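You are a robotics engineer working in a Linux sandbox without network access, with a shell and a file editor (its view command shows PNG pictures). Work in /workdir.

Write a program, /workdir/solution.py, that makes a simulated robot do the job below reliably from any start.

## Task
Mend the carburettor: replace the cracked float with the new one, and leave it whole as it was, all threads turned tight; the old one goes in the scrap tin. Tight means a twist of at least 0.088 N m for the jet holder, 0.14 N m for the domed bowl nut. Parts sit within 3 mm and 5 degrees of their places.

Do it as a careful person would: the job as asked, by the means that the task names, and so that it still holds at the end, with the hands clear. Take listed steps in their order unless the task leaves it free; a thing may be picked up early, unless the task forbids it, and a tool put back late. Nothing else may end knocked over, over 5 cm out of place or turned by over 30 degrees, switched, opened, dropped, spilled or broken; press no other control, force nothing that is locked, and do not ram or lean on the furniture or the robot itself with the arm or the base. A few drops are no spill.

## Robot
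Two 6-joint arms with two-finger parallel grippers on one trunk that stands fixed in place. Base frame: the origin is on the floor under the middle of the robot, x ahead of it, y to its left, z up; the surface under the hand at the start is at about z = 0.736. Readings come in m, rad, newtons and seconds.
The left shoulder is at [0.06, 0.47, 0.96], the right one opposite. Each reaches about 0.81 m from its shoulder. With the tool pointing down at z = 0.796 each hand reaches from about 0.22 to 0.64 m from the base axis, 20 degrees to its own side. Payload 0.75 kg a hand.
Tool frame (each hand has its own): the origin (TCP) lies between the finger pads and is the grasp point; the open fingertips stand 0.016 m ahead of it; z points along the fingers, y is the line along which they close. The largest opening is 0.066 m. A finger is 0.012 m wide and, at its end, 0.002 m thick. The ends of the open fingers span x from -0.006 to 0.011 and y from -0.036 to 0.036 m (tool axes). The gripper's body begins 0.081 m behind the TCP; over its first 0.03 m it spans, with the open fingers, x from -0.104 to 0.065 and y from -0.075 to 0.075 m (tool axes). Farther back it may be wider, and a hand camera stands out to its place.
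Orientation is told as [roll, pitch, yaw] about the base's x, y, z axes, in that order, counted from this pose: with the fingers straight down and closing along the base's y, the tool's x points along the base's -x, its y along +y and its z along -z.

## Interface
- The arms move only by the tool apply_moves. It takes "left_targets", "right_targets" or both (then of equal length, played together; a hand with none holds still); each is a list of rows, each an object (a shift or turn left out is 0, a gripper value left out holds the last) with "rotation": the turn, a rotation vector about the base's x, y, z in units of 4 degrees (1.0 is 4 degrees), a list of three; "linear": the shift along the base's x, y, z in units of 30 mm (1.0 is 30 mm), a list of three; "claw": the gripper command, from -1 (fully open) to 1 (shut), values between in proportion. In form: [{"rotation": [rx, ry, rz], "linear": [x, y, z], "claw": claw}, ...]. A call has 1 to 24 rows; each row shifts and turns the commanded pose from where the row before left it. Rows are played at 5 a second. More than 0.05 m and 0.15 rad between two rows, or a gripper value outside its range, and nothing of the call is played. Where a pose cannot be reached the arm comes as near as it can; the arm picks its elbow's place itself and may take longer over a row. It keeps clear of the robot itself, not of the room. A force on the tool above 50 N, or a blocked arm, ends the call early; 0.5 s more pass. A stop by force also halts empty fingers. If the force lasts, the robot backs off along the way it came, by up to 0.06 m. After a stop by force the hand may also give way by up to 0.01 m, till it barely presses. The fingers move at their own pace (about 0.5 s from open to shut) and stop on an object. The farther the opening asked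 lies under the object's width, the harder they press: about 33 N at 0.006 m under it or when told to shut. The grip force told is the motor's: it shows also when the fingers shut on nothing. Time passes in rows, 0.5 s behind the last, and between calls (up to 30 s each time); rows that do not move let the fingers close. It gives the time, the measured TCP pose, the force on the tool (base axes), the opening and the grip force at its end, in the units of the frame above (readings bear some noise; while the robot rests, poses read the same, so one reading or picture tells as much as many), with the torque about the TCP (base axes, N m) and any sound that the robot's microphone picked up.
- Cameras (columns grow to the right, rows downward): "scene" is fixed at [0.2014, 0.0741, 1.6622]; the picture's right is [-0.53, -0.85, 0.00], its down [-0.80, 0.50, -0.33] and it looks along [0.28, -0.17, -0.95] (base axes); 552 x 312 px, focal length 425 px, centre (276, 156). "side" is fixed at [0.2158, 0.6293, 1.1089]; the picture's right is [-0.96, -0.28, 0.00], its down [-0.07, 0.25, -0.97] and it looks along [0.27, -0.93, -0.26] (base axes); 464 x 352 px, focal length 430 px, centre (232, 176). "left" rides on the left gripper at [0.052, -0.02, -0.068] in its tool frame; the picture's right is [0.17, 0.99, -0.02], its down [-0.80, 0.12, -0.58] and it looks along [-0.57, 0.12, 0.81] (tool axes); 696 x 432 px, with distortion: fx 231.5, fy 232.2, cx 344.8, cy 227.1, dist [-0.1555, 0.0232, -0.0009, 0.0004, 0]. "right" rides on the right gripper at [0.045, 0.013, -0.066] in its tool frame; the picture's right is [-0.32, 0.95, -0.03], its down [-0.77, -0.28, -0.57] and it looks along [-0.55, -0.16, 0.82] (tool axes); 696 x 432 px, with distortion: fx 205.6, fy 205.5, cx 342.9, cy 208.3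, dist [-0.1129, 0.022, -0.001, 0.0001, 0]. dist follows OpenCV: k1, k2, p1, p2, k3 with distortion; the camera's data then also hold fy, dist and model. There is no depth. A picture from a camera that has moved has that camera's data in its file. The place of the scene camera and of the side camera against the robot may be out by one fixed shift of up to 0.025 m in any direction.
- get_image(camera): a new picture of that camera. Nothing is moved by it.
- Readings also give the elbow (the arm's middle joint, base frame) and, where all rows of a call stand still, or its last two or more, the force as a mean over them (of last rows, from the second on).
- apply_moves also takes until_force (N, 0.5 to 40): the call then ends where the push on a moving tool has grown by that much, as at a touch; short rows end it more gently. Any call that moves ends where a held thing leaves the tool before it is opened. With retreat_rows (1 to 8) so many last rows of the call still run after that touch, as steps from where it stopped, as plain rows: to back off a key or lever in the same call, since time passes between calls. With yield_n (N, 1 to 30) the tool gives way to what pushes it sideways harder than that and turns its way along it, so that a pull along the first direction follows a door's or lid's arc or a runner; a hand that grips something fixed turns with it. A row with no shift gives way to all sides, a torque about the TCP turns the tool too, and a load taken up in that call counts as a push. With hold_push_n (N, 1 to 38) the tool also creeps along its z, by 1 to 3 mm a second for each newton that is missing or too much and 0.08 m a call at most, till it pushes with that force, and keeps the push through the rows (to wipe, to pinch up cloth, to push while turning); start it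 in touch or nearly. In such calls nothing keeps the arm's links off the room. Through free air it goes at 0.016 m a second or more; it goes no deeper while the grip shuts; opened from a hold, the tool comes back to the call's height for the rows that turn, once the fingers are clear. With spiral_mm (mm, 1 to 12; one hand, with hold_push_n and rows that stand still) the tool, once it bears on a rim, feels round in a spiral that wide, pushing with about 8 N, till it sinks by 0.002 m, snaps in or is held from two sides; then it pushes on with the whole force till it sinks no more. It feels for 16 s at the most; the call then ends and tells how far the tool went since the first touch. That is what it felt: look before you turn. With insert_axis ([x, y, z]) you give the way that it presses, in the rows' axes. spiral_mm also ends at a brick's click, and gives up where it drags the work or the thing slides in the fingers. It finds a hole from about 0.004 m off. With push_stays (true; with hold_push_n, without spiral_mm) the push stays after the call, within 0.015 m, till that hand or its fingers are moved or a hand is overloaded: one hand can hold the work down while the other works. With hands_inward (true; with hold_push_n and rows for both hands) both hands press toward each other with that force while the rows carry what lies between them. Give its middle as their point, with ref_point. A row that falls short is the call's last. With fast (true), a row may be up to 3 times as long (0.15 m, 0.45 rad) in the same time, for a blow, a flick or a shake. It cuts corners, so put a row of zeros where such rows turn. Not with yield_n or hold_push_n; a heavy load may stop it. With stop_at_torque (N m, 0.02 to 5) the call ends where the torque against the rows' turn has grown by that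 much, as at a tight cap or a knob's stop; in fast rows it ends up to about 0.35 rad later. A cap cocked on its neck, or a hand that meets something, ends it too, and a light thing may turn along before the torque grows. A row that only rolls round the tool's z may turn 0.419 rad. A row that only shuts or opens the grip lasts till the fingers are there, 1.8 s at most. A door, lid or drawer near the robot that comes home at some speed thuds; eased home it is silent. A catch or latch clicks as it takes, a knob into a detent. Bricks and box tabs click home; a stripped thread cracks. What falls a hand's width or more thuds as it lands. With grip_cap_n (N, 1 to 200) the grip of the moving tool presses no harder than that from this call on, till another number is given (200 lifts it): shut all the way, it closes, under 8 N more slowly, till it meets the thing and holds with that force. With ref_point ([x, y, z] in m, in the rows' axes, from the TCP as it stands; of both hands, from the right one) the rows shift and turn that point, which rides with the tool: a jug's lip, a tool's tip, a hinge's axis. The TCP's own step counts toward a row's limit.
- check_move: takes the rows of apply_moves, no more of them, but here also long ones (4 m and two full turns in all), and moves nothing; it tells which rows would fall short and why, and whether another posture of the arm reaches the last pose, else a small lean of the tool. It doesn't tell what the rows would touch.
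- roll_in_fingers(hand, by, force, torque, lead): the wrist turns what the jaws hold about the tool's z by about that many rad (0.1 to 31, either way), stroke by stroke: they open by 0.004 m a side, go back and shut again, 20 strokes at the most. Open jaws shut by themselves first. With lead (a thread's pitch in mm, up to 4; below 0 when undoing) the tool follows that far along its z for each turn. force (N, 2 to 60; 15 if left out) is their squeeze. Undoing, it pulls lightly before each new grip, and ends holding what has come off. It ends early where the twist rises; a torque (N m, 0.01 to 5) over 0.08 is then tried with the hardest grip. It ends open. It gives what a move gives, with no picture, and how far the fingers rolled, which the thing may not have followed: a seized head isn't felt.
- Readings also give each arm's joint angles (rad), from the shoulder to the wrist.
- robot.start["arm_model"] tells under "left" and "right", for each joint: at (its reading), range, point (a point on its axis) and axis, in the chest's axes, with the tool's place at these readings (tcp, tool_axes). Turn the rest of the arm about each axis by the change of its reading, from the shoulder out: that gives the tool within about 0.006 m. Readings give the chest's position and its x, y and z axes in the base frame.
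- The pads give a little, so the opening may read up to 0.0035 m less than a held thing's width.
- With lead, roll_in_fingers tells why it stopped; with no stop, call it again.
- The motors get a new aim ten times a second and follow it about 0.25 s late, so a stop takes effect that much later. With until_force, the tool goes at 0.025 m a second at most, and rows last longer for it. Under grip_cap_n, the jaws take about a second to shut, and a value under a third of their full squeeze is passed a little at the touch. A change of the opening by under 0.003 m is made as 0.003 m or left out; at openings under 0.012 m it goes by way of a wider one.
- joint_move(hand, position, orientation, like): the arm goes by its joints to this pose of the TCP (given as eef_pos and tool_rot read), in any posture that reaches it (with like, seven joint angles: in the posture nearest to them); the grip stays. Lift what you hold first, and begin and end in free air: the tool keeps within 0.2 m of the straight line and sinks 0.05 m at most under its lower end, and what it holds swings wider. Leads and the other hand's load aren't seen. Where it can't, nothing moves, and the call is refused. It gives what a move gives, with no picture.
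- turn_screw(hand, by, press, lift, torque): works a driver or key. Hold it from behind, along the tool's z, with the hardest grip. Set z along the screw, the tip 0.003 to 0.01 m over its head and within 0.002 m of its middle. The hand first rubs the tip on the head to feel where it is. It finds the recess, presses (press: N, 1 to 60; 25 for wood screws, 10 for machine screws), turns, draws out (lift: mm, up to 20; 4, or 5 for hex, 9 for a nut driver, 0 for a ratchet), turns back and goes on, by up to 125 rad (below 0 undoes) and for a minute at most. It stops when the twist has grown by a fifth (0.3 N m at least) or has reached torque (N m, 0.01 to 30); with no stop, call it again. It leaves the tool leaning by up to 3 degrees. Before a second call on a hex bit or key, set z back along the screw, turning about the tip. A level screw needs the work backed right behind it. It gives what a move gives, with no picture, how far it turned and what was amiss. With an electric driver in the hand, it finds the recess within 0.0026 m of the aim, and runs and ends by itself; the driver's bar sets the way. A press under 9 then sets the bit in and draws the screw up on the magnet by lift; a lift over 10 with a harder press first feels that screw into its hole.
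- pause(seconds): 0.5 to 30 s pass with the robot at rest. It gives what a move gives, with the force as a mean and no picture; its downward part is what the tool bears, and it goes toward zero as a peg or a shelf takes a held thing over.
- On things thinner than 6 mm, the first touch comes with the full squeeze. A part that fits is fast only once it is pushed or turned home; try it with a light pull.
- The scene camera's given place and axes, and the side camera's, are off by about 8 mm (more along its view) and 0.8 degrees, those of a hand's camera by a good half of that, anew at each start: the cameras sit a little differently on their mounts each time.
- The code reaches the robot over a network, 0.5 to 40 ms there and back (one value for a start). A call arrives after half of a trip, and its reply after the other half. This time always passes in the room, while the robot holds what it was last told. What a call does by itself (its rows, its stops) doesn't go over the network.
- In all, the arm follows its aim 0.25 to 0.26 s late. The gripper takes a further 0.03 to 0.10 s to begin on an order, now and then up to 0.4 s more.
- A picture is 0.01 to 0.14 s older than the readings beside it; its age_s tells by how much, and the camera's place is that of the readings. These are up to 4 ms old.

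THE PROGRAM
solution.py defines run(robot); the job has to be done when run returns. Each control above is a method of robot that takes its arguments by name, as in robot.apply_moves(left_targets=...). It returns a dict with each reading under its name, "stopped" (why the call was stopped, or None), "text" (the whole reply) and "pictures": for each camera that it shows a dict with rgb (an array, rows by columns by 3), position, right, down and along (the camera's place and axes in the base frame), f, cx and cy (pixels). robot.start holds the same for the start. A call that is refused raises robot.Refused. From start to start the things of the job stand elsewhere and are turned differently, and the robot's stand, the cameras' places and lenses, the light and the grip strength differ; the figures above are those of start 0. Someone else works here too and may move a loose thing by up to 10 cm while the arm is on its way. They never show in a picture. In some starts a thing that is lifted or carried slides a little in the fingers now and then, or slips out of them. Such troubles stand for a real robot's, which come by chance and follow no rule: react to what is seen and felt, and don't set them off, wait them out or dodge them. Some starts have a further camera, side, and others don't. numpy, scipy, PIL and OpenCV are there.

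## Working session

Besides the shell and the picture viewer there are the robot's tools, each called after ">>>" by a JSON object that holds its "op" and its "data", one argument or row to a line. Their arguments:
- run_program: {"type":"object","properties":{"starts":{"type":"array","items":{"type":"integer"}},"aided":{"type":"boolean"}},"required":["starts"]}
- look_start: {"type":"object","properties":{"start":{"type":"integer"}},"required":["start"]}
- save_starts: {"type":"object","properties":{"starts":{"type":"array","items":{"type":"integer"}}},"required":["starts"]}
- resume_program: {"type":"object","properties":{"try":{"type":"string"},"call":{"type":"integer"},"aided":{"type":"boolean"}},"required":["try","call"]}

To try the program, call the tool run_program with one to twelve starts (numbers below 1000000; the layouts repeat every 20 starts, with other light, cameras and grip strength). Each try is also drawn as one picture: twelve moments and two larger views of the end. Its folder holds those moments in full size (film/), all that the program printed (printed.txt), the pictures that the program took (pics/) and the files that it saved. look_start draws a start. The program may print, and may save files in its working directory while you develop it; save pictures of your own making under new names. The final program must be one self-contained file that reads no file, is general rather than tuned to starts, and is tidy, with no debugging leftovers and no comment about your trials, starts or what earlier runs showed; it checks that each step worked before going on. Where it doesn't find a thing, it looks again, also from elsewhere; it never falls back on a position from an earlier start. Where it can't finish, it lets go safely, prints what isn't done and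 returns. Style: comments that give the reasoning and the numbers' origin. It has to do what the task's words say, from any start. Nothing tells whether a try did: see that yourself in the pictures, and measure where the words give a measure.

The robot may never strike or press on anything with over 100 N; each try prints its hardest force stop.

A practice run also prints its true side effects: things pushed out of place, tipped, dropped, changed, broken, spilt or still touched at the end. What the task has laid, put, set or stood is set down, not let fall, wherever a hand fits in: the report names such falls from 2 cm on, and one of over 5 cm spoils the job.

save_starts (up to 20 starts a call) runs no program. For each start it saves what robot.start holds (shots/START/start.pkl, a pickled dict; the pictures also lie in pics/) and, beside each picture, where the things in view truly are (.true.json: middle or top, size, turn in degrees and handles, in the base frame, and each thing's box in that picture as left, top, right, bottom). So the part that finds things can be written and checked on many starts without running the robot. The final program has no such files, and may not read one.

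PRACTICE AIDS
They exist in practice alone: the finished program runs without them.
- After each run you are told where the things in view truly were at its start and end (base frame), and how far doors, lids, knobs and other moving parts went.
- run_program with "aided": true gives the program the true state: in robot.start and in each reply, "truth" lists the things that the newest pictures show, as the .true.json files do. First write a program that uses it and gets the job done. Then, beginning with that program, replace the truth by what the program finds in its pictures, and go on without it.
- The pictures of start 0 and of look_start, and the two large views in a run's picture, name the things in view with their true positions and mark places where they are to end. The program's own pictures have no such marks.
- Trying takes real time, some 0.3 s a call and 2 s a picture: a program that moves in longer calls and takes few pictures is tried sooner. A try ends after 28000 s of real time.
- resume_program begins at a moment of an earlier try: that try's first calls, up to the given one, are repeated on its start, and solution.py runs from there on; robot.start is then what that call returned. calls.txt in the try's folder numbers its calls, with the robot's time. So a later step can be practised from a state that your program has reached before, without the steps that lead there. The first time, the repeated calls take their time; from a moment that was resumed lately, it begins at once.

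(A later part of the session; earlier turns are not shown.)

```bash
cd /workdir && sed -n 520,720p src/60_job.py; cat src/50_parts.py
```

```text
            arm.creep(spot - 0.005 * UP, R, step=0.0015 if part.hold else 0.001)
            DEV.st(arm, goal, "contact", (spot - goal) * 1e3)  #dev
            DEV.snap(arm)  #dev
            # Left standing on the stud's tip the domed nut is only 2.5 mm too high; the other parts 5 mm or more.
            if arm.p[2] < goal[2] + (0.002 if part.name == "domed nut" else 0.003):
                return True
            chance *= 1 - 0.97 * np.exp(-(norm((spots - arm.p) * LEVEL) / 0.0016) ** 4)     # the holes' slack
            arm.bear(0)
            arm.creep(arm.p + 0.003 * UP, R, limit=8)
        return False

    def put_on(self, arm, part, lean):
        DEV.mark("put " + part.name)  #dev
        R = arm.attitude(self.foot, 2.6 if part.turns else 0.0, lean)       # wound back for a long first stroke
        self.travel(arm, arm.within_reach(self.foot + UP * (STUD_TOP * self.mm + 0.016), R, 0.2), R)
        if part.held:
            self.look_in_hand(arm, part)
        DEV.snap(arm)  #dev
        if not self.thread_on(arm, part, R):
            raise Mishap("the %s did not go over the stud" % part.name)
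        if part.turns:
            self.screw_down(arm, part)
        else:
            self.let_go(arm, part, "stud")
        part.home = True

    # ------------------------------------------------------------ threads

    def regrip(self, arm, part, end, squeeze, back=0.0):
        """Open, roll by whole sixths toward one end (+1, -1) of the wrist's range, centre and grip again."""
        strayed, R = norm((arm.p - self.foot) * LEVEL), arm.upright()
        if strayed > 0.0035:                # the loose body may have been dragged along: look where it is now
            DEV.note("strayed", strayed * 1e3)  #dev
            self.rise(arm, part)
            self.locate_body(arm)
            part.place = np.r_[self.foot[:2], part.place[2]]
            arm.glide(arm.p, R)
            arm.release(part.opening + 0.004)
            arm.creep(part.place + UP * part.hold, R)
        arm.release(part.opening + 0.004)
        arm.roll(end * SIXTH * np.floor((ROLL_END - end * arm.aim[5]) / SIXTH), fast=True)
        arm.refresh()
        goal = part.place + UP * part.hold - back * arm.upright()[:, 0]
        arm.settle(goal, arm.upright(), 0.0008)
        arm.steady()
        arm.grip(squeeze)
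        DEV.st(arm, goal, "regrip")  #dev
        if abs(arm.width - part.width) > 0.004:
            raise Mishap("the fingers missed the %s" % part.name)

    def face_flats(self, arm, part):
        """Feel the hexagon's width at three angles and turn the fingers to where it is least."""
        widths = []
        for _ in range(3):
            arm.grip(10)
            widths.append(arm.width)
            arm.release(part.opening)
            arm.roll(SIXTH / 3)
        widest = np.angle(np.dot(widths, np.exp(2j * np.pi * np.arange(3) / 3))) / 6
        DEV.note("flats", np.array(widths) * 1e3, widest)  #dev
        arm.roll(widest - SIXTH / 2)

    def unscrew(self, arm, part):
        arm.release(part.opening)
        arm.creep(part.place + UP * part.hold, arm.upright())
        arm.steady()
        self.face_flats(arm, part)
        turns, start, free = 0.0, part.place[2], self.seat(part)[2] + part.turns * PITCH
        while turns < part.turns + 4:
            self.regrip(arm, part, 1, part.squeeze if turns else HARD_GRIP)
            arm.bear(1 if turns else 8)         # keeps the loose body from turning along while the thread breaks free
            before = arm.q[5]
            arm.roll(-ROLL_END - arm.aim[5])
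            turns += (before - arm.q[5]) / (2 * np.pi)
            part.place[2] = min(start + turns * PITCH, free)
            DEV.st(arm, self.seat(part), "undone", turns)  #dev
            arm.bear(1)
            if turns > part.turns + 0.9:
                arm.carry(part)
                DEV.snap(arm)  #dev
                if self.draw_off(arm, arm.upright()):
                    return
                arm.bear(0)
                arm.carry(None)
        raise Mishap("the %s does not come off" % part.name)

    def screw_down(self, arm, part):
        """Run the nut down its thread, in short steps near the end, till the twist rises; then tighten it."""
        turns, twists, start = 0.0, [], self.seat(part)[2] + part.turns * PITCH
        while turns < part.turns + 3:
            arm.bear(5)
            snug = False
            while arm.aim[5] < ROLL_END - 0.2 and not snug:
                step = min(0.4 if turns < part.turns - 1.5 else 0.14, ROLL_END - 0.1 - arm.aim[5])
                arm.roll(step)
                turns += step / (2 * np.pi)
                twists.append(arm.moment[2])
                idle = np.median(twists)                    # what the wrist's own friction reads
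                snug = len(twists) > 4 and twists[-1] > idle + 0.06 and arm.twist() > idle + 0.05
            DEV.st(arm, self.seat(part), "snug" if snug else "done up", turns, np.array(twists[-4:]) - idle)  #dev
            if arm.load and part.name == "domed nut" and arm.p[2] > start + 0.0014:
                raise Mishap("the domed nut did not take its thread")
            part.place, part.on = self.seat(part) + UP * max(part.turns - turns, 0) * PITCH, "stud"
            arm.carry(None)
            arm.bear(1)
            if snug and self.tighten(arm, part, idle):
                return self.rise(arm, part)
            self.regrip(arm, part, -1, part.squeeze)
        raise Mishap("the %s does not get tight" % part.name)

    def tighten(self, arm, part, idle):
        """Turn on till three readings in a row average 0.11 N m past the figure asked (one is good to 0.02).
        It is done briskly and pressing down, because the loose body creeps round for as long as the twist lasts."""
        self.regrip(arm, part, -1, HARD_GRIP, PAD_MIDDLE)
        arm.bear(12)
        twists, reached = [0.0, 0.0], 0.0
        while reached < part.torque + 0.11 and len(twists) < (22 if reached > 0.04 else 10):
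            arm.roll(0.04, rest=0)                          # the twist grows by 0.008 N m for each degree
            twists.append(arm.moment[2] - idle)
            reached = max(reached, np.mean(twists[-3:]))
        DEV.note("twists", np.array(twists[2:]))  #dev
        DEV.st(arm, self.seat(part), "tight")  #dev
        arm.bear(1)
        DEV.snap(arm)  #dev
        return reached > part.torque + 0.05

    # ------------------------------------------------------------ the steps

    def back_off(self, part):
        """Get the hand out of a mishap: put down what it still holds, else just open and rise."""
        arm = self.working
        lean = np.arcsin(norm(arm.R[:2, 2]))
        for _ in range(3):
            with contextlib.suppress(Mishap):
                if not arm.load:
                    return self.rise(arm, part)
                if norm((arm.p - self.foot) * LEVEL) < 0.03:
                    arm.bear(0)
                    if not self.draw_off(arm, arm.R):
                        return self.let_go(arm, part, "stud")
                return self.set_down(arm, part, lean if lean > 0.05 else 0.0, "table")
        raise Trouble("the %s hand cannot get clear of the %s" % (arm.side, part.name))

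    def move(self, name, to):
        """Bring a part to the table, the tin or the stud, and see that it is there; go on from wherever it is."""
        part, reason = self.parts[name], "the %s does not stay in its place" % name
        for _ in range(10):
            self.locate_body(self.main)
            goals = {"table": [], "tin": [self.tin], "stud": [self.seat(part)]}[to]
            arm, lean = self.route(part, [part.place] + goals)
            if arm is not self.main or lean:
                self.locate_body(arm, lean)
            try:
                (self.take_off if part.on == "stud" else self.pick_up)(arm, part, lean)
                if to == "stud":
                    self.put_on(arm, part, lean)
                else:
                    self.set_down(arm, part, lean, to)
            except Mishap as mishap:
                reason = str(mishap)
                DEV.note("MISHAP", reason, arm.p * 1e3)  #dev
                DEV.snap(arm)  #dev
                self.back_off(part)
            self.track_down(arm, part, lean)
            if part.on == to and (part.home or to != "stud"):
                return
        raise Trouble(reason)

    def finish(self):
        """Lower whatever is still held till something takes its weight, let go, and take the hands away."""
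        arm = self.working
        if arm and arm.load:
            arm.creep(np.r_[arm.p[:2], self.table - 0.01], arm.R)
            self.let_go(arm, arm.load, None)
        if arm:
            arm.release(FULL_OPENING)
        self.withdraw()


OUTER_PARTS = ["domed nut", "washer", "bowl", "jet holder", "baffle"]
STEPS = ([(name, "table") for name in OUTER_PARTS] + [("cracked float", "tin"), ("new float", "stud")]
         + [(name, "stud") for name in reversed(OUTER_PARTS)])


def run(robot):
    job, to_do = Job(robot), list(STEPS)
    try:
        job.survey()
        while to_do:
            DEV.checkpoint(job, len(STEPS) - len(to_do))  #dev
            job.move(*to_do[0])
            to_do.pop(0)
    except (Trouble, robot.Refused) as trouble:
        print("Stopped: %s. Not done: %s." % (trouble, ", ".join("%s to the %s" % step for step in to_do)))
        DEV.note(_tb.format_exc())  #dev
    try:
        job.finish()
    except (Trouble, robot.Refused) as trouble:
        print("The hands are not clear: %s." % trouble)
    DEV.note("END", len(to_do))  #dev
# ---------------------------------------------------------------- the carburettor's parts

# Sizes in mm at full scale, measured in the hand cameras; heights count from the carburettor's foot.
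# The whole set is some percent larger or smaller at each start: the washer's height tells the factor.
WASHER_MIDDLE, STUD_TOP, NUT_TOP = 136.5, 146, 153.3
TIN_SIZE, TIN_FLOOR, BOARD_SIZE = np.array([105, 95, 25]), 4, np.array([218, 168, 8])

# A rim is (stacked rings as (radius, height), the quality that falls off outward, the arc that is used).
ALL, NEAR, FAR = (-1, 1), (-0.2, 1), (-1, 0.15)
GASKET = [([(29.7, 85)], "dark", NEAR), ([(25.5, 89.5)], "light", NEAR)]
WASHER_EDGE = [([(10.3, -1.5), (10.3, 1.5)], "red", (-0.6, 1))]
STUD_RINGS = [(3, 137), (3, 144), (2.2, 145)]
FLOAT_RINGS = [(22, 0), (22.6, 1.5), (22.6, 15.5), (22, 17)]
BAFFLE_RINGS = [(18.8, 0), (18.8, 2.5)]
BOWL_RINGS = [(28.4, 0), (28, 38), (25.7, 44), (21, 48), (12, 50)]
WASHER_RINGS = [(10.3, 0), (10.3, 3)]
BOWL_HOLE, FLOAT_HOLE = ([(3.3, 50)], "dark", ALL), ([(8.2, 15.3)], "dark", ALL)

# seat: height of the underside when fitted. width: across the gripped faces. hold: fingertips above the
# underside. rest: the same where they come to rest beside the part. squeeze: N (the floats are thin and hollow).
# turns: of its thread till it is free. torque: N m, the task's least figure. held: what shows between the fingers.
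# proof: the least score of its first rim when it sits right (a washer that hangs askew still scores 0.6).
PARTS = {
    "domed nut": dict(seat=138, height=15, radius=8, width=14, hold=3, squeeze=20, turns=5.5, torque=0.14,
                      rims=[([(7.5, 0), (7.5, 8), (6.3, 10.5), (4.8, 13), (2.2, 15)], "brass", ALL)]),
    "washer": dict(seat=135, height=3, radius=10.4, width=20.8, hold=0, squeeze=10, proof=0.8,
                   rims=[(WASHER_RINGS, "red", ALL)], held=[(WASHER_RINGS, "red", NEAR)]),
    "bowl": dict(seat=85, height=50, radius=28.5, width=56, hold=16, squeeze=20,
                 rims=[(BOWL_RINGS, "any", ALL), BOWL_HOLE], held=[BOWL_HOLE]),
    "jet holder": dict(seat=117.5, height=9.3, radius=9.6, width=16.8, hold=3.5, squeeze=20, turns=4, torque=0.088,
                       rims=[([(8.8, 0), (8.8, 9.3)], "brass", ALL), ([(5, 9.3)], "dark", ALL)]),
    "baffle": dict(seat=107.5, height=10, radius=18.8, width=15.5, hold=4.5, rest=2.5, squeeze=20,
                   rims=[(BAFFLE_RINGS, "any", ALL), (BAFFLE_RINGS, "grey", ALL)],
                   held=[(BAFFLE_RINGS, "dark", (0.7, 1))]),
    "cracked float": dict(seat=88.5, height=17, radius=22.6, width=45.2, hold=8, squeeze=8,
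                          rims=[(FLOAT_RINGS, "any", ALL), FLOAT_HOLE]),
    "new float": dict(seat=88.5, height=17, radius=22.6, width=45.2, hold=8, squeeze=8,
                      rims=[(FLOAT_RINGS[2:], "light", ALL), FLOAT_HOLE], held=[FLOAT_HOLE]),
}


def scaled(rims, mm):
    return [(np.array(rings) * mm, quality, facing) for rings, quality, facing in rims]


class Part:
    """A part in metres; place is the middle of its underside, on what holds it, home whether it is refitted."""

    def __init__(self, name, mm, seat, height, radius, width, hold, squeeze, rims,
                 held=(), rest=0, turns=0, torque=0, proof=0.55):
        self.name, self.squeeze, self.turns, self.torque, self.proof = name, squeeze, turns, torque, proof
        self.seat, self.height, self.radius, self.width = seat * mm, height * mm, radius * mm, width * mm
        self.hold, self.rest, self.small = hold * mm, rest * mm, hold < 5
        self.rims, self.held = scaled(rims, mm), scaled(held, mm)
        self.opening = min(self.width + 0.014, FULL_OPENING)
        self.place, self.on, self.home = None, "stud", False
```

```bash
cd /workdir && cat src/40_vision.py; cat build.py; cat resume.py; ls; ls runs | tail -30
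```

```text
# ---------------------------------------------------------------- finding things

# Slices through a finger, measured in the hand camera: z, least x, greatest x, thickness.
FINGER = [(0.0155, -0.003, 0.009, 0.005), (0.0, -0.008, 0.014, 0.016), (-0.02, -0.014, 0.019, 0.030),
          (-0.04, -0.020, 0.024, 0.040), (-0.06, -0.026, 0.026, 0.045)]


def tint(view, a, b):
    """Log ratio of two colour channels: it does not change with the light's strength."""
    return np.log((view.rgb[..., a] + np.float32(12)) / (view.rgb[..., b] + np.float32(12)))


def contrasts(rgb):
    """Log brightness and two tints; the tints count more, because shadows do not change them."""
    red, green, blue = np.moveaxis(np.log(rgb + np.float32(12)), 2, 0)
    return np.dstack([green, 2.5 * (red - green), 2.5 * (blue - green)])


def sample(image, pixels):
    pixels = np.asarray(pixels, np.float32)
    return cv2.remap(image, pixels, None, cv2.INTER_LINEAR, borderValue=(np.nan,) * 4)


def laid(views, images, grid):
    """The views' mean of some measure over a grid of points, and how many views see each point."""
    layers = np.array([sample(np.where(v.hidden, np.float32(np.nan), i), v.project(grid)) for v, i in zip(views, images)])
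    seen = np.isfinite(layers).sum(0)
    return (np.nansum(layers, 0) / np.maximum(seen, 1)).astype(np.float32), seen


def ring_mean(image, inner, outer):
    reach = np.arange(-int(outer), int(outer) + 1)
    radius = np.hypot(reach[:, None], reach)
    kernel = ((radius >= inner) & (radius <= outer)).astype(np.float32)
    return cv2.filter2D(image, -1, kernel / kernel.sum())


def find_carburettor(views, table):
    """The washer's place: a warm spot (brass, red) amid bare steel, 0.137 m above a blue foot."""
    step, low, high = 0.002, (0.2, -0.35), (0.62, 0.35)
    warmth = [tint(view, 0, 2) for view in views]
    blue, _ = laid(views, [np.clip(-w / 0.25, 0, 1) for w in warmth], level_grid(low, high, step, table + 0.01))
    best = (0, None)
    for z in table + np.arange(0.119, 0.156, 0.006):
        grid = level_grid(low, high, step, z)
        warm, seen = laid(views, [np.clip(w, 0.1, 1.0) for w in warmth], grid)
        spot = np.maximum(ring_mean(warm, 0, 0.009 / step) - ring_mean(warm, 0.015 / step, 0.022 / step), 0)
        score = spot * np.minimum(ring_mean(blue, 0.02 / step, 0.05 / step) / 0.1, 1) * (seen >= 3)
        if score.max() > best[0]:
            best = score.max(), grid.reshape(-1, 3)[score.argmax()]
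            DEV.score(score)  #dev
    return best


def best_rectangle(image, grid, allowed, size, weight):
    """Score, centre and yaw of the rectangle that fits a plan best; weight is told the distance outside its sides."""
    step, best = grid[1, 0, 0] - grid[0, 0, 0], (-1, None, 0)
    reach = step * int((norm(size) / 2 + 0.012) / step)
    cells = level_grid((-reach, -reach), (reach + step / 2,) * 2, step, 0)
    for yaw in np.radians(np.arange(0, 180, 3)):
        kernel = weight(outside(cells, 0, yaw, size))
        score = np.where(allowed, cv2.filter2D(image, -1, kernel / np.abs(kernel).sum()), -1)
        if score.max() > best[0]:
            best = score.max(), grid.reshape(-1, 3)[score.argmax()], yaw
    return best


def outside(points, centre, yaw, size):
    """How far points lie outside a rectangle (negative within)."""
    return (np.abs((points - centre) @ turn(UP * yaw)) - size / 2)[..., :2].max(-1)


def find_tin(views, centre, radius, size):
    """Score (up to 1), centre and yaw of the red rectangle within radius of centre."""
    redness = [tint(view, 0, 1) for view in views]
    # Most of a picture is wood, and the tin's tint is 0.3 or more above the wood's.
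    wood = np.percentile(np.hstack([red[~view.hidden][::20] for red, view in zip(redness, views)]), 65)
    redness = [np.clip((red - np.float32(wood + 0.2)) / 0.1, -1, 1) for red in redness]
    grid = level_grid(centre[:2] - radius - 0.08, centre[:2] + radius + 0.08, 0.002, centre[2])
    # Under the tin, the pictures are red both at the foot's and at the rim's height.
    red = np.minimum(laid(views, redness, grid)[0], laid(views, redness, grid + UP * size[2])[0])
    return best_rectangle(red, grid, norm(grid - centre) <= radius, size,
                          lambda beyond: np.where(beyond < 0, 1.0, -0.5 * (beyond < 0.01)))


class Plan:
    """The table seen from straight above, pieced together from one hand's views."""

    STEP = 0.002

    def __init__(self, views, level):
        self.views, self.grid = views, level_grid((0.1, -0.75), (0.7, 0.75), self.STEP, level)
        layers = np.sort([sample(np.where(view.hidden[..., None], np.float32(np.nan), view.rgb),
                                 view.project(self.grid)) for view in views], axis=0)
        # A brightish one of the views at each point is free of the arm's moving shadow.
        rgb = np.take_along_axis(layers, np.isfinite(layers).sum(0, keepdims=True) * 3 // 5, 0)[0]
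        self.colour = contrasts(cv2.medianBlur(np.nan_to_num(rgb).astype(np.uint8), 7))     # without the planks' seams

    def board(self, near, size):
        """Centre, yaw and size of the parts board, found by its outline."""
        outline = np.minimum(norm(cv2.morphologyEx(self.colour, cv2.MORPH_GRADIENT, np.ones((3, 3)))) / 0.16, 1)
        _, centre, yaw = best_rectangle(outline, self.grid, norm(self.grid - near) < 0.2, size,
                                        lambda beyond: np.where(abs(beyond) < 0.003, 1.0, -0.3 * (abs(beyond) < 0.012)))
        return centre, yaw, size

    def room(self):
        """Points of the table, a centimetre apart, and how far each is from its edge and from all that is not wood."""
        # The top is where the views agree on the grain; the 17 cells of that test reach past its edge.
        agreed = blur(np.sort(grain(self.views, self.grid)[2], axis=0)[-2] > 0.45, 4) > 0.5
        regions = ndimage.label(ndimage.binary_erosion(agreed, iterations=12))[0]
        largest = regions == np.bincount(regions[regions > 0]).argmax()
        top = cv2.fillConvexPoly(np.zeros(largest.shape, np.uint8), cv2.convexHull(cv2.findNonZero(np.uint8(largest))), 1)
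        odd = blur(self.colour, 2) - np.median(self.colour[largest], axis=0)
        wood = (top > 0) & (odd[..., 0] < 0.4) & (norm(odd[..., 1:]) < 0.3)
        room = ndimage.distance_transform_edt(np.pad(wood, 1))[1:-1, 1:-1] * self.STEP
        return self.grid[::5, ::5], room[::5, ::5]


def circles(rings, count=36):
    """Points of level circles given as (radius, height)."""
    angle = np.arange(count) * 2 * np.pi / count
    return np.vstack([np.c_[r * np.cos(angle), r * np.sin(angle), np.full(count, h)] for r, h in rings])


def cover(view, solids):
    """Mask of what convex solids, given by their corners, hide in a view."""
    mask = np.zeros(view.rgb.shape[:2], np.uint8)
    for corners in solids:
        pixels = view.project(corners)
        pixels = pixels[pixels[:, 0] > -999].round().astype(np.int32)
        if len(pixels) > 2:
            cv2.fillConvexPoly(mask, cv2.convexHull(pixels), 1)
    return mask > 0


def finger_solids(width):
    """The two fingers in the tool frame, as short pieces because the lens bends straight edges."""
    slices = [np.array([(x, side * (width / 2 + y), z) for x in (x0, x1) for y in (-0.0005, thick)])
              for side in (-1, 1) for z, x0, x1, thick in FINGER]
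    return [np.vstack(slices[n:n + 2]) for n in range(len(slices)) if (n + 1) % len(FINGER)]


def measure(view, quality):
    """A picture of one quality, scaled so that a clear edge is a step of about 1."""
    red, green, blue = np.moveaxis(np.log(blur(view.rgb, 0.6) + 12), 2, 0)
    image = {"red": lambda: (red - green) / 0.3,
             "brass": lambda: ((red + green) / 2 - blue) / 0.4,
             "not red": lambda: (2 * green - red - blue) / 0.6,
             "grey": lambda: (blue - red) / 0.2,
             "light": lambda: blue / 0.4,
             "dark": lambda: -red / 0.4,
             "any": lambda: contrasts(blur(view.rgb, 0.6)) / 0.4}[quality]()
    image[view.hidden] = np.nan
    return image


ROUND = circles([(1, 0)], 48)


def silhouette(view, centres, rings, facing):
    """For solids of stacked rings at these centres: the outline's points and whether each one is used.

    facing is the range of the cosine between a point's outward direction and the way to the camera.
    """
    radius, height = np.transpose(rings)
    to_camera = view.C - centres
    toward = to_camera @ ROUND.T
    growth = to_camera[:, 2, None, None] / (to_camera[:, 2, None, None] - height)
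    ring = np.argmax(growth * radius - (growth - 1) * toward[:, :, None], axis=2)
    points = centres[:, None] + radius[ring][:, :, None] * ROUND + height[ring][:, :, None] * UP
    cosine = toward / (norm(to_camera[:, :2])[:, None] + 1e-9)
    return points, (cosine >= facing[0]) & (cosine <= facing[1])


def search(views, rims, centre, radius, step=0.0012):
    """Places within radius of centre, and how well the rims fit the pictures there (0 to 1)."""
    places = level_grid(centre[:2] - radius, centre[:2] + radius, step, centre[2]).reshape(-1, 3)
    places = places[norm(places - centre) <= radius]
    total, count = np.zeros((2, len(places)))
    for view, (rings, quality, facing) in itertools.product(views, rims):
        image = measure(view, quality)
        for some in np.array_split(np.arange(len(places)), len(places) // 8000 + 1):
            points, used = silhouette(view, places[some], rings, facing)
            points, used, outward = points[:, ::2], used[:, ::2], ROUND[::2] * 1.2 * step
            fall = sample(image, view.project(points - outward)) - sample(image, view.project(points + outward))
            fall = np.where(used, np.clip(norm(fall) - 0.15 if fall.ndim == 3 else fall, -1, 1), np.nan)
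            total[some] += np.nansum(fall, 1) / np.maximum(used.sum(1), 1)
            count[some] += np.isfinite(fall).sum(1) / np.maximum(used.sum(1), 1)
    return places, total / np.maximum(count, len(rims) * max(0.7, 0.3 * len(views)))


def fit(views, rims, centre, spread, reach=0.003):
    """Move and widen the rims till they lie where the pictures fall off most steeply.

    spread tells how well x, y, z and the radius are known beforehand.
    Gives the centre and the share of the visible outline that lies on an edge.
    """
    images = [[measure(view, quality) for _, quality, _ in rims] for view in views]
    x, spread = np.zeros(4), np.array(spread)
    for narrowing in (1, 0.7, 0.5, 0.35, 0.35):
        rows = []
        for view, pictures in zip(views, images):
            pixel = norm(centre - view.C) / view.K[0, 0]
            span = max(2.5, narrowing * reach / pixel)
            along = np.arange(-span - 1, span + 1.01, 0.125) * pixel
            for (rings, _, facing), image in zip(rims, pictures):
                (points,), (used,) = silhouette(view, (centre + x[:3])[None], rings, facing)
                line = sample(image, view.project(points[:, None] + (x[3] + along)[:, None] * ROUND[:, None]))
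                fall = line[:, :-16] - line[:, 16:]
                fall = norm(fall) if fall.ndim == 3 else fall
                used = used & np.isfinite(fall[:, fall.shape[1] // 2])
                fall = np.nan_to_num(fall)
                edge = along[fall.argmax(1) + 8]
                sight = view.C - points
                J = np.c_[ROUND[:, :2], -np.sum(sight * ROUND, 1) / sight[:, 2], np.ones(len(ROUND))]
                rows.append(np.c_[J / pixel, (edge + J @ x) / pixel, np.clip(fall.max(1) / 0.6, 0, 1),
                                  np.full(len(J), 0.4 * span)][used])
                DEV.rim(view, points[used], ROUND[used], x[3], edge[used], fall.max(1)[used], narrowing)  #dev
        rows = np.vstack(rows)
        J, (seen, strength, tolerance) = rows[:, :4], rows[:, 4:].T
        for _ in range(4):
            weight = (strength / (1 + ((seen - J @ x) / tolerance) ** 2)) ** 2
            x = np.linalg.solve(J.T * weight @ J + np.diag(spread ** -2.0), J.T * weight @ seen)
    DEV.fitted(x)  #dev
    return centre + x[:3], np.sum((np.abs(seen - J @ x) < 1.5) & (strength > 0.4)) / max(len(J), 8)
import sys,glob,re
mode=sys.argv[1]
files=sorted(glob.glob('/workdir/src/*.py'))
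s=''.join(open(f).read()+'\n' for f in files)
if mode=='final':
    s=''.join(l for l in s.splitlines(True) if not l.rstrip().endswith('#dev'))
    s=re.sub(r'\n{4,}','\n\n\n',s).rstrip()+'\n'; assert 'DEV' not in s
else:
    for f in sys.argv[2:]:
        if f.endswith('.py'): s+='\n'+open(f).read(); continue
        import pickle,base64,numpy as np
        run,key=(f.split(':')+['state'])[:2]
        d=pickle.load(open(glob.glob('/workdir/runs/%s*/log.pkl'%run)[0],'rb'))['data']; S=dict(d[key]); st=dict(d.get('start0',d['start']))
        st['pictures']={k:{**p,'rgb':np.zeros((2,2,3),np.uint8)} for k,p in st['pictures'].items()}; S['start']=st
        s+='\nSTATE=%r\n'%base64.b64encode(pickle.dumps(S))
    s=open('/workdir/dev_head.py').read()+s+open('/workdir/dev_tail.py').read()
compile(s,'s','exec'); open('/workdir/solution.py','w').write(s); print(len(s.splitlines()),'lines')
def restore(robot):
    S=_pk.loads(_b64.b64decode(STATE)); robot.start={**S['start'],**robot.start,'pictures':S['start']['pictures']}
    job=Job(robot); job.__dict__.update(S['job']); r=robot.pause(seconds=.5)
    job.parts={}
    for k,d in S['parts'].items():
        p=job.parts[k]=Part(k,job.mm,**PARTS[k]); p.__dict__.update({x:y for x,y in d.items() if x in('place','on','home')})
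    for a,(d,o) in zip(job.arms,S['arms']): a.__dict__.update(d); a.kin.move(o); a.take(r)
    job.main,job.working=job.arms[S['main']],job.arms[S['working']]
    DEV.keep('start0',S['start']); return job,S['n']
def run(robot):
    job,n0=restore(robot)
    for n,step in enumerate(STEPS):
        if n0<=n<globals().get('UPTO',99): DEV.checkpoint(job,n); job.move(*step)
    job.withdraw(); DEV.note('DONE')
base.py
build.py
calls.py
dev_head.py
dev_tail.py
e1.py
ed.py
fitm.py
held.pkl
lib.py
mont.py
moved.py
off.py
old_vision.py
pics
resume.py
runs
sfm.py
shots
solution.py
src
src_v1
src_v2
src_v3
start0
t_b.py
t_bare.py
t_cal.py
t_cam.py
t_e.py
t_e2.py
t_f.py
t_fit.py
t_g.py
t_h.py
t_h2.py
t_h3.py
t_h4.py
t_o.py
t_p.py
t_park.py
t_plan.py
t_r.py
t_room.py
t_s.py
t_stud.py
t_t.py
t_tin.py
t_v.py
t_w.py
t_x.py
t_z.py
tab.py
ut.py
x1.py
x_common.py
x_washer.py
021_start8
022_start100
022_start101
022_start102
022_start104
022_start106
022_start107
022_start109
022_start110
022_start112
022_start113
022_start117
022_start119
023_start117
024_start100
024_start101
024_start102
024_start104
024_start106
024_start107
024_start109
024_start110
024_start112
024_start113
024_start117
024_start119
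025_start101
025_start102
025_start112
025_start113
```

```bash
cd /workdir && cat dev_head.py dev_tail.py off.py calls.py ut.py t_s.py; grep -n -E "MISHAP|STOP|END" runs/02[245]_start*/notes.txt | cut -c1-220
```

```text
import pickle as _pk, traceback as _tb, time as _time, base64 as _b64, zlib as _zl
class _Dev:
    def __init__(s): s.calls=[]; s.views=[]; s.notes=[]; s.data={}; s.tag=''
    def __getattr__(s,k): return lambda *a,**k:None
    def note(s,*a):
        import numpy as np
        with np.printoptions(suppress=True,precision=2,linewidth=200):
            s.notes.append('%4d '%len(s.calls)+' '.join(('%.4g'%x if isinstance(x,float) else str(x)) for x in a))
    def view(s,v,arm): v.call=len(s.calls); v.tag=s.tag; v.side=arm.side; v.p=arm.tcp; v.pt=arm.p; v.Rt=arm.R; v.width=arm.width; v.load=arm.load and arm.load.name; s.views.append(v)
    def snap(s,arm):
        if 'truth' not in s.data['start']: return
        arm.look(); T=[o for o in s.calls[-1]['reply'].get('truth',[]) if 'centre' in o]; key=s.tag.split()[-1]
        s.note('     T',*['%s %s y%.0f t%s'%(o['name'][-9:],[round(x*1e3) for x in o['centre']],o['yaw'],o.get('tilt')) for o in T if o['name'].endswith('body') or key in o['name'].replace('bowl nut','nut').replace('float bowl','bowl')])
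    def st(s,a,c,*x):
        f1=lambda v,k=1,n=1:'['+' '.join('%.*f'%(n,x*k) for x in v)+']'
        s.note(*x,f1(a.p-c,1e3),'w%.1f'%(a.width*1e3),'F%.0f'%a.force[2],a.reply.get('sound',''))
    def checkpoint(s,job,n):
        def flat(o): return {k:v for k,v in o.__dict__.items() if k not in('robot','kin','reply','load','arms','parts','main','working','last_round')}
        s.keep('cp%d'%n,_pk.loads(_pk.dumps(dict(n=n,job=flat(job),arms=[(flat(a),a.kin.origin) for a in job.arms],parts={k:flat(p) for k,p in job.parts.items()},main=job.arms.index(job.main),working=job.arms.index(job.working)))))
        s.note('CP',n)
    def mark(s,t): s.tag=t; s.note('==',t)
    def keep(s,k,v): s.data[k]=v
    def took(s,arm):
        if s.calls and hasattr(arm,"aim"): s.calls[-1].update(side=arm.side,p=arm.p,R=arm.R,q=arm.q,w=arm.width,g=arm.squeeze,f=arm.force,m=arm.moment,lead=arm.kin.pose(arm.aim)[0]-arm.kin.pose(arm.motors)[0],lag=arm.aim-arm.motors)
    def dump(s):
        import cv2
        V=[{**{k:x for k,x in v.__dict__.items() if k not in('rgb','hidden')},'hid':cv2.imencode('.png',v.hidden.astype('uint8'))[1],'png':cv2.imencode('.jpg',v.rgb,[cv2.IMWRITE_JPEG_QUALITY,98,cv2.IMWRITE_JPEG_SAMPLING_FACTOR,cv2.IMWRITE_JPEG_SAMPLING_FACTOR_444])[1]} for v in s.views]
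        _pk.dump(dict(calls=s.calls,views=V,data=s.data),open('log.pkl','wb')); open('notes.txt','w').write('\n'.join(s.notes)+'\n')
DEV=_Dev()
class _Robot:
    def __init__(s,r): s._r=r; s.start=r.start; s.Refused=r.Refused; DEV.keep('start',dict(r.start))
    def __getattr__(s,k):
        def f(**a):
            r=getattr(s._r,k)(**a)
            DEV.calls.append(dict(name=k,tag=DEV.tag,args={x:(len(y) if x.endswith('targets') else y) for x,y in a.items()},reply={x:y for x,y in r.items() if x!='pictures'}))
            return r
        return f

_run=run
def run(robot):
    try: _run(_Robot(robot))
    except Exception: DEV.note(_tb.format_exc()); print(_tb.format_exc().splitlines()[-1])
    finally: DEV.dump()
import glob,pickle,sys,time,types
src=''.join(open(f).read() for f in sorted(glob.glob('/workdir/src/*.py')))
class _D:
    def __getattr__(s,k): return lambda *a,**k:None
DEV=_D()
exec(compile(src,'SRC','exec'))
from ut import *
np.set_printoptions(suppress=True,linewidth=200,precision=2)
def mkview(d):
    v=View.__new__(View); v.__dict__.update(d); return v
def truth(t): return {o['name']:o for o in t if 'centre' in o}
def load(run):
    d=pickle.load(open(glob.glob('/workdir/runs/%s*/log.pkl'%run)[0] if '/' not in run else run,'rb'))
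    V=[mkview(v) for v in d['views']]
    for v in V: v.rgb=cv2.imdecode(v.png,1); v.hidden=cv2.imdecode(v.hid,0)>0 if hasattr(v,'hid') else np.zeros(v.rgb.shape[:2],bool)
    d['views']=V; return d
def crop(v,p,n=120,S=3):
    c=v.project(p); return cv2.resize(cv2.getRectSubPix(v.rgb,(n,n),tuple(map(float,np.clip(c,0,[695,431])))),None,fx=S,fy=S,interpolation=cv2.INTER_CUBIC)
from off import *
d=load(sys.argv[1]); a,b=int(sys.argv[2]),int(sys.argv[3]); ref=None
f1=lambda v,k=1,n=1:'['+' '.join('%.*f'%(n,x*k) for x in v)+']'
for i in range(a,min(b,len(d['calls'])),int(sys.argv[4]) if len(sys.argv)>4 else 1):
    k=d['calls'][i]
    if 'p' not in k: continue
    p=k['p']
    if ref is None: ref=p; print('ref',f1(ref,1e3))
    print(i+1,f1(p-ref,1e3),'t',f1(k['R'][:2,2],57.3),'r%.2f w%.1f g%.0f'%(k['q'][5],k['w']*1e3,k['g']),'F',f1(k['f']),'%.2f'%k['m'][2],f1(k['lead'],1e3,0) if 'lead' in k else '',(k['reply']['stopped'] or '')[30:60])
import cv2,numpy as np
def mont(ims,cols,out,sc=1,labels=None,rgb=True):
    o=[]
    for k,im in enumerate(ims):
        im=np.clip(im,0,255).astype(np.uint8)
        if im.ndim==2: im=np.dstack([im]*3)
        im=np.ascontiguousarray(im[:,:,::-1] if rgb else im)
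        if sc!=1: im=cv2.resize(im,None,fx=sc,fy=sc,interpolation=cv2.INTER_CUBIC if sc>1 else cv2.INTER_AREA)
        if labels is not None: cv2.putText(im,str(labels[k]),(3,12),0,0.42,(0,255,255),1)
        o.append(im)
    H=max(i.shape[0] for i in o); W=max(i.shape[1] for i in o)
    M=np.zeros(((len(o)+cols-1)//cols*H,cols*W,3),np.uint8)
    for k,i in enumerate(o): M[k//cols*H:k//cols*H+i.shape[0],k%cols*W:k%cols*W+i.shape[1]]=i
    cv2.imwrite(out,M)
def plot(series,W=1300,H=200,title=''):
    im=np.full((H,W,3),255,np.uint8); S=[np.asarray(s,float) for s in series]
    lo=min(np.nanmin(s) for s in S); hi=max(np.nanmax(s) for s in S)+1e-9
    cols=[(0,0,0),(220,0,0),(0,150,0),(0,0,220),(200,120,0),(150,0,150)]
    for s,c in zip(S,cols):
        p=np.c_[50+np.arange(len(s))/max(1,len(s)-1)*(W-55),H-6-(s-lo)/(hi-lo)*(H-12)]
        cv2.polylines(im,[(p*16).astype(np.int32)],False,c,1,cv2.LINE_AA,4)
    cv2.putText(im,'%.1f'%hi,(0,14),0,.4,(0,0,0)); cv2.putText(im,'%.1f'%lo,(0,H-4),0,.4,(0,0,0)); cv2.putText(im,title,(0,H//2),0,.4,(0,0,0)); im[-1]=180
    return im
from off import *
import os
def mkjob(d,cp):
    S=d['data'][cp]; st=d['data'].get('start0',d['data']['start'])
    job=Job(types.SimpleNamespace(start=st)); job.__dict__.update(S['job']); job.parts={}
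    for k,x in S['parts'].items():
        p=job.parts[k]=Part(k,job.mm,**PARTS[k]); p.__dict__.update({a:b for a,b in x.items() if a in('place','on','home')})
    for a,(x,o) in zip(job.arms,S['arms']): a.__dict__.update(x); a.kin.move(o)
    job.main=job.arms[S['main']]; return job
def cps(d): return sorted((int(k[2:]) for k in d['data'] if k.startswith('cp')))
if __name__=='__main__':
    ims=[];lab=[]
    for run in ['019_start35','019_start8','021_start5','021_start8','021_start35','021_start113','021_start114']:
        d=load(run); job=mkjob(d,'cp%d'%min(3,cps(d)[-1])); b=job.parts['bowl']
        L=open('runs/%s/notes.txt'%run).read().splitlines(); seen={int(l.split()[0]) for l in L if ' seen ' in l}
        if b.on=='stud': b.place=[k['p'] for k in d['calls'] if 'p' in k and k['tag']=='set bowl' and k['w']<.06][-1]
        for v in [v for v in d['views'] if v.call in seen and 'bowl' in v.tag][:5]:
            out=[]
            c=np.r_[b.place[:2],job.table]
            A=(BOWL_RINGS,"any",ALL); H=([(3.3,50)],"dark",ALL); G=(BOWL_RINGS[2:],"grey",ALL)
            for rims in ([A],[H],[G],[A,H],[A,H,G]):
                pl,sc=search([v],scaled(rims,job.mm),c,0.13); near=norm(pl-c)<0.008; far=norm(pl-c)>0.015
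                out.append('%.2f/%.2f %s'%(sc[near].max(),sc[far].max(),np.round((pl[near][sc[near].argmax()]-c)[:2]*1e3)))
            print(run,v.call,*out); ims.append(crop(v,c+UP*.03,100,2)); lab.append(v.call)
    mont(ims,7,'pics/a.png',labels=lab)
runs/022_start100/notes.txt:4:  67 STOP a row fell short
runs/022_start100/notes.txt:8: 136 STOP a row fell short
runs/022_start100/notes.txt:12: 205 STOP a row fell short
runs/022_start100/notes.txt:39: 209 END 12
runs/022_start101/notes.txt:4:  67 STOP a row fell short
runs/022_start101/notes.txt:8: 136 STOP a row fell short
runs/022_start101/notes.txt:12: 204 STOP a row fell short
runs/022_start101/notes.txt:39: 208 END 12
runs/022_start102/notes.txt:4:  65 STOP a row fell short
runs/022_start102/notes.txt:8: 130 STOP a row fell short
runs/022_start102/notes.txt:12: 198 STOP a row fell short
runs/022_start102/notes.txt:39: 202 END 12
runs/022_start104/notes.txt:4:  63 STOP a row fell short
runs/022_start104/notes.txt:8: 127 STOP a row fell short
runs/022_start104/notes.txt:12: 191 STOP a row fell short
runs/022_start104/notes.txt:39: 195 END 12
runs/022_start106/notes.txt:4:  64 STOP a row fell short
runs/022_start106/notes.txt:8: 128 STOP a row fell short
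runs/022_start106/notes.txt:12: 192 STOP a row fell short
runs/022_start106/notes.txt:39: 196 END 12
runs/022_start107/notes.txt:4:  65 STOP a row fell short
runs/022_start107/notes.txt:8: 130 STOP a row fell short
runs/022_start107/notes.txt:12: 200 STOP a row fell short
runs/022_start107/notes.txt:39: 204 END 12
runs/022_start109/notes.txt:4:  63 STOP a row fell short
runs/022_start109/notes.txt:8: 127 STOP a row fell short
runs/022_start109/notes.txt:12: 191 STOP a row fell short
runs/022_start109/notes.txt:39: 195 END 12
runs/022_start110/notes.txt:4:  65 STOP a row fell short
runs/022_start110/notes.txt:8: 134 STOP a row fell short
runs/022_start110/notes.txt:12: 199 STOP a row fell short
runs/022_start110/notes.txt:39: 203 END 12
runs/022_start112/notes.txt:4:  68 STOP a row fell short
runs/022_start112/notes.txt:8: 133 STOP a row fell short
runs/022_start112/notes.txt:12: 203 STOP a row fell short
runs/022_start112/notes.txt:39: 207 END 12
runs/022_start113/notes.txt:4:  66 STOP a row fell short
runs/022_start113/notes.txt:8: 132 STOP a row fell short
runs/022_start113/notes.txt:12: 196 STOP a row fell short
runs/022_start113/notes.txt:39: 200 END 12
runs/022_start117/notes.txt:4:  90 STOP a row fell short
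runs/022_start117/notes.txt:8: 181 STOP a row fell short
runs/022_start117/notes.txt:12: 272 STOP a row fell short
runs/022_start117/notes.txt:39: 276 END 12
runs/022_start119/notes.txt:4:  63 STOP a row fell short
runs/022_start119/notes.txt:8: 127 STOP a row fell short
runs/022_start119/notes.txt:12: 191 STOP a row fell short
runs/022_start119/notes.txt:39: 195 END 12
runs/024_start100/notes.txt:154:1399 MISHAP the fingers did not get round the baffle [ 515.21 -275.85  743.08]
runs/024_start100/notes.txt:164:1470 MISHAP the fingers did not get round the baffle [ 515.54 -276.2   742.41]
runs/024_start100/notes.txt:180:1631 MISHAP the baffle did not go over the stud [405.87 -55.29 863.46]
runs/024_start100/notes.txt:278:2565 MISHAP the domed nut did not go over the stud [405.81 -59.26 884.76]
runs/024_start100/notes.txt:323:3156 END 0
runs/024_start101/notes.txt:140:1311 MISHAP the new float did not go over the stud [433.28 -54.05 819.39]
runs/024_start101/notes.txt:235:2042 END 4
runs/024_start102/notes.txt:158:1317 MISHAP the fingers did not get round the baffle [ 318.47 -309.11  755.01]
runs/024_start102/notes.txt:168:1393 MISHAP the fingers did not get round the baffle [ 318.99 -308.53  755.12]
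runs/024_start102/notes.txt:187:1556 MISHAP the baffle slipped out of the fingers [343.13 -13.58 873.93]
runs/024_start102/notes.txt:208:1622 END 5
runs/024_start104/notes.txt:151:1218 MISHAP the new float has been moved [ 324.82 -281.99  798.89]
runs/024_start104/notes.txt:286:2560 END 0
runs/024_start106/notes.txt:155:1352 MISHAP the baffle did not go over the stud [319.52 -92.2  890.05]
runs/024_start106/notes.txt:177:1540 MISHAP the baffle did not go over the stud [319.2  -88.69 867.38]
runs/024_start106/notes.txt:199:1750 MISHAP the baffle did not go over the stud [319.96 -87.33 867.59]
runs/024_start106/notes.txt:215:1867 MISHAP the fingers did not get round the baffle [ 335.17 -273.85  757.3 ]
runs/024_start106/notes.txt:231:2015 MISHAP the baffle did not go over the stud [320.9  -86.54 867.7 ]
runs/024_start106/notes.txt:282:2518 MISHAP the jet holder does not get tight [323.36 -82.85 864.9 ]
runs/024_start106/notes.txt:385:3553 END 0
runs/024_start107/notes.txt:48: 431 MISHAP the fingers did not get round the washer [335.72  14.74 865.34]
runs/024_start107/notes.txt:269:2523 END 0
runs/024_start109/notes.txt:153:1255 MISHAP the baffle has been moved [ 491.27 -499.73  768.54]
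runs/024_start109/notes.txt:170:1406 MISHAP the baffle did not go over the stud [ 327.78 -112.86  859.34]
runs/024_start109/notes.txt:265:2290 STOP stopped in row 2 (right hand): the held thing left the tool; the commanded pose is now the measured one
runs/024_start109/notes.txt:266:2291 MISHAP the washer slipped out of the fingers [ 326.23 -112.15  873.86]
runs/024_start109/notes.txt:295:2364 END 2
runs/024_start110/notes.txt:197:1829 MISHAP the bowl has been moved [ 443.67 -479.76  811.02]
runs/024_start110/notes.txt:263:2457 END 0
runs/024_start112/notes.txt:155:1427 MISHAP the new float did not go over the stud [391.45 -78.42 842.16]
runs/024_start112/notes.txt:180:1673 MISHAP the new float did not go over the stud [394.56 -78.38 830.39]
runs/024_start112/notes.txt:214:2001 MISHAP the fingers did not get round the baffle [ 400.63 -328.45  748.93]
runs/024_start112/notes.txt:322:2883 END 1
runs/024_start113/notes.txt:48: 436 STOP stopped in row 15 (right hand): the held thing left the tool; the commanded pose is now the measured one
runs/024_start113/notes.txt:49: 437 MISHAP the washer slipped out of the fingers [ 481.8  -471.18  760.4 ]
runs/024_start113/notes.txt:100: 897 MISHAP the fingers did not get round the baffle [485.75 -77.45 851.49]
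runs/024_start113/notes.txt:151:1192 END 7
runs/024_start117/notes.txt:183:1741 STOP stopped in row 1 (left hand): the held thing left the tool; the commanded pose is now the measured one
runs/024_start117/notes.txt:184:1742 MISHAP the left arm was stopped on its way [303.75 144.73 861.04]
runs/024_start117/notes.txt:213:1825 END 4
runs/024_start119/notes.txt:156:1296 MISHAP the fingers did not get round the baffle [ 489.51 -308.69  752.89]
runs/024_start119/notes.txt:257:2175 MISHAP the fingers did not get round the domed nut [ 438.27 -229.49  749.93]
runs/024_start119/notes.txt:267:2254 MISHAP the fingers did not get round the domed nut [ 438.89 -230.77  749.89]
runs/024_start119/notes.txt:277:2329 MISHAP the fingers did not get round the domed nut [ 438.69 -230.08  749.79]
runs/024_start119/notes.txt:312:2767 END 0
runs/025_start101/notes.txt:152:1428 MISHAP the baffle has been moved [ 533.31 -219.2   757.86]
runs/025_start101/notes.txt:166:1513 STOP stopped in row 8 (right hand): the held thing left the tool; the commanded pose is now the measured one
runs/025_start101/notes.txt:167:1514 MISHAP the baffle slipped out of the fingers [ 491.08 -156.21  926.27]
runs/025_start101/notes.txt:181:1634 MISHAP the fingers missed the baffle [ 519.15 -177.13  743.87]
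runs/025_start101/notes.txt:195:1782 MISHAP the fingers missed the baffle [ 521.78 -177.07  743.67]
runs/025_start101/notes.txt:207:1877 MISHAP the fingers missed the baffle [ 528.78 -176.57  743.37]
runs/025_start101/notes.txt:219:1964 MISHAP the fingers missed the baffle [ 530.26 -178.58  744.14]
runs/025_start101/notes.txt:231:2053 MISHAP the fingers missed the baffle [ 531.43 -179.55  743.17]
runs/025_start101/notes.txt:243:2153 MISHAP the fingers missed the baffle [ 533.52 -182.31  743.96]
runs/025_start101/notes.txt:255:2233 MISHAP the fingers missed the baffle [ 531.82 -182.71  743.47]
runs/025_start101/notes.txt:269:2373 MISHAP the fingers missed the baffle [ 536.22 -183.73  743.23]
runs/025_start101/notes.txt:281:2394 END 5
runs/025_start102/notes.txt:264:2786 END 0
runs/025_start112/notes.txt:52: 468 STOP stopped in row 2 (right hand): the held thing left the tool; the commanded pose is now the measured one
runs/025_start112/notes.txt:53: 469 MISHAP the washer slipped out of the fingers [396.33 -77.12 886.68]
runs/025_start112/notes.txt:203:2033 STOP stopped in row 2 (right hand): the held thing left the tool; the commanded pose is now the measured one
runs/025_start112/notes.txt:204:2034 MISHAP the right arm was stopped on its way [393.43 -80.88 867.64]
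runs/025_start112/notes.txt:293:3076 MISHAP the fingers did not get round the domed nut [ 429.18 -268.74  752.54]
runs/025_start112/notes.txt:333:3664 END 0
runs/025_start113/notes.txt:223:2306 STOP stopped in row 15 (right hand): the held thing left the tool; the commanded pose is now the measured one
runs/025_start113/notes.txt:224:2307 MISHAP the washer slipped out of the fingers [ 483.77 -178.26  922.75]
runs/025_start113/notes.txt:250:2474 MISHAP the domed nut has been moved [ 359.86 -220.06  769.66]
runs/025_start113/notes.txt:287:2897 END 0
```

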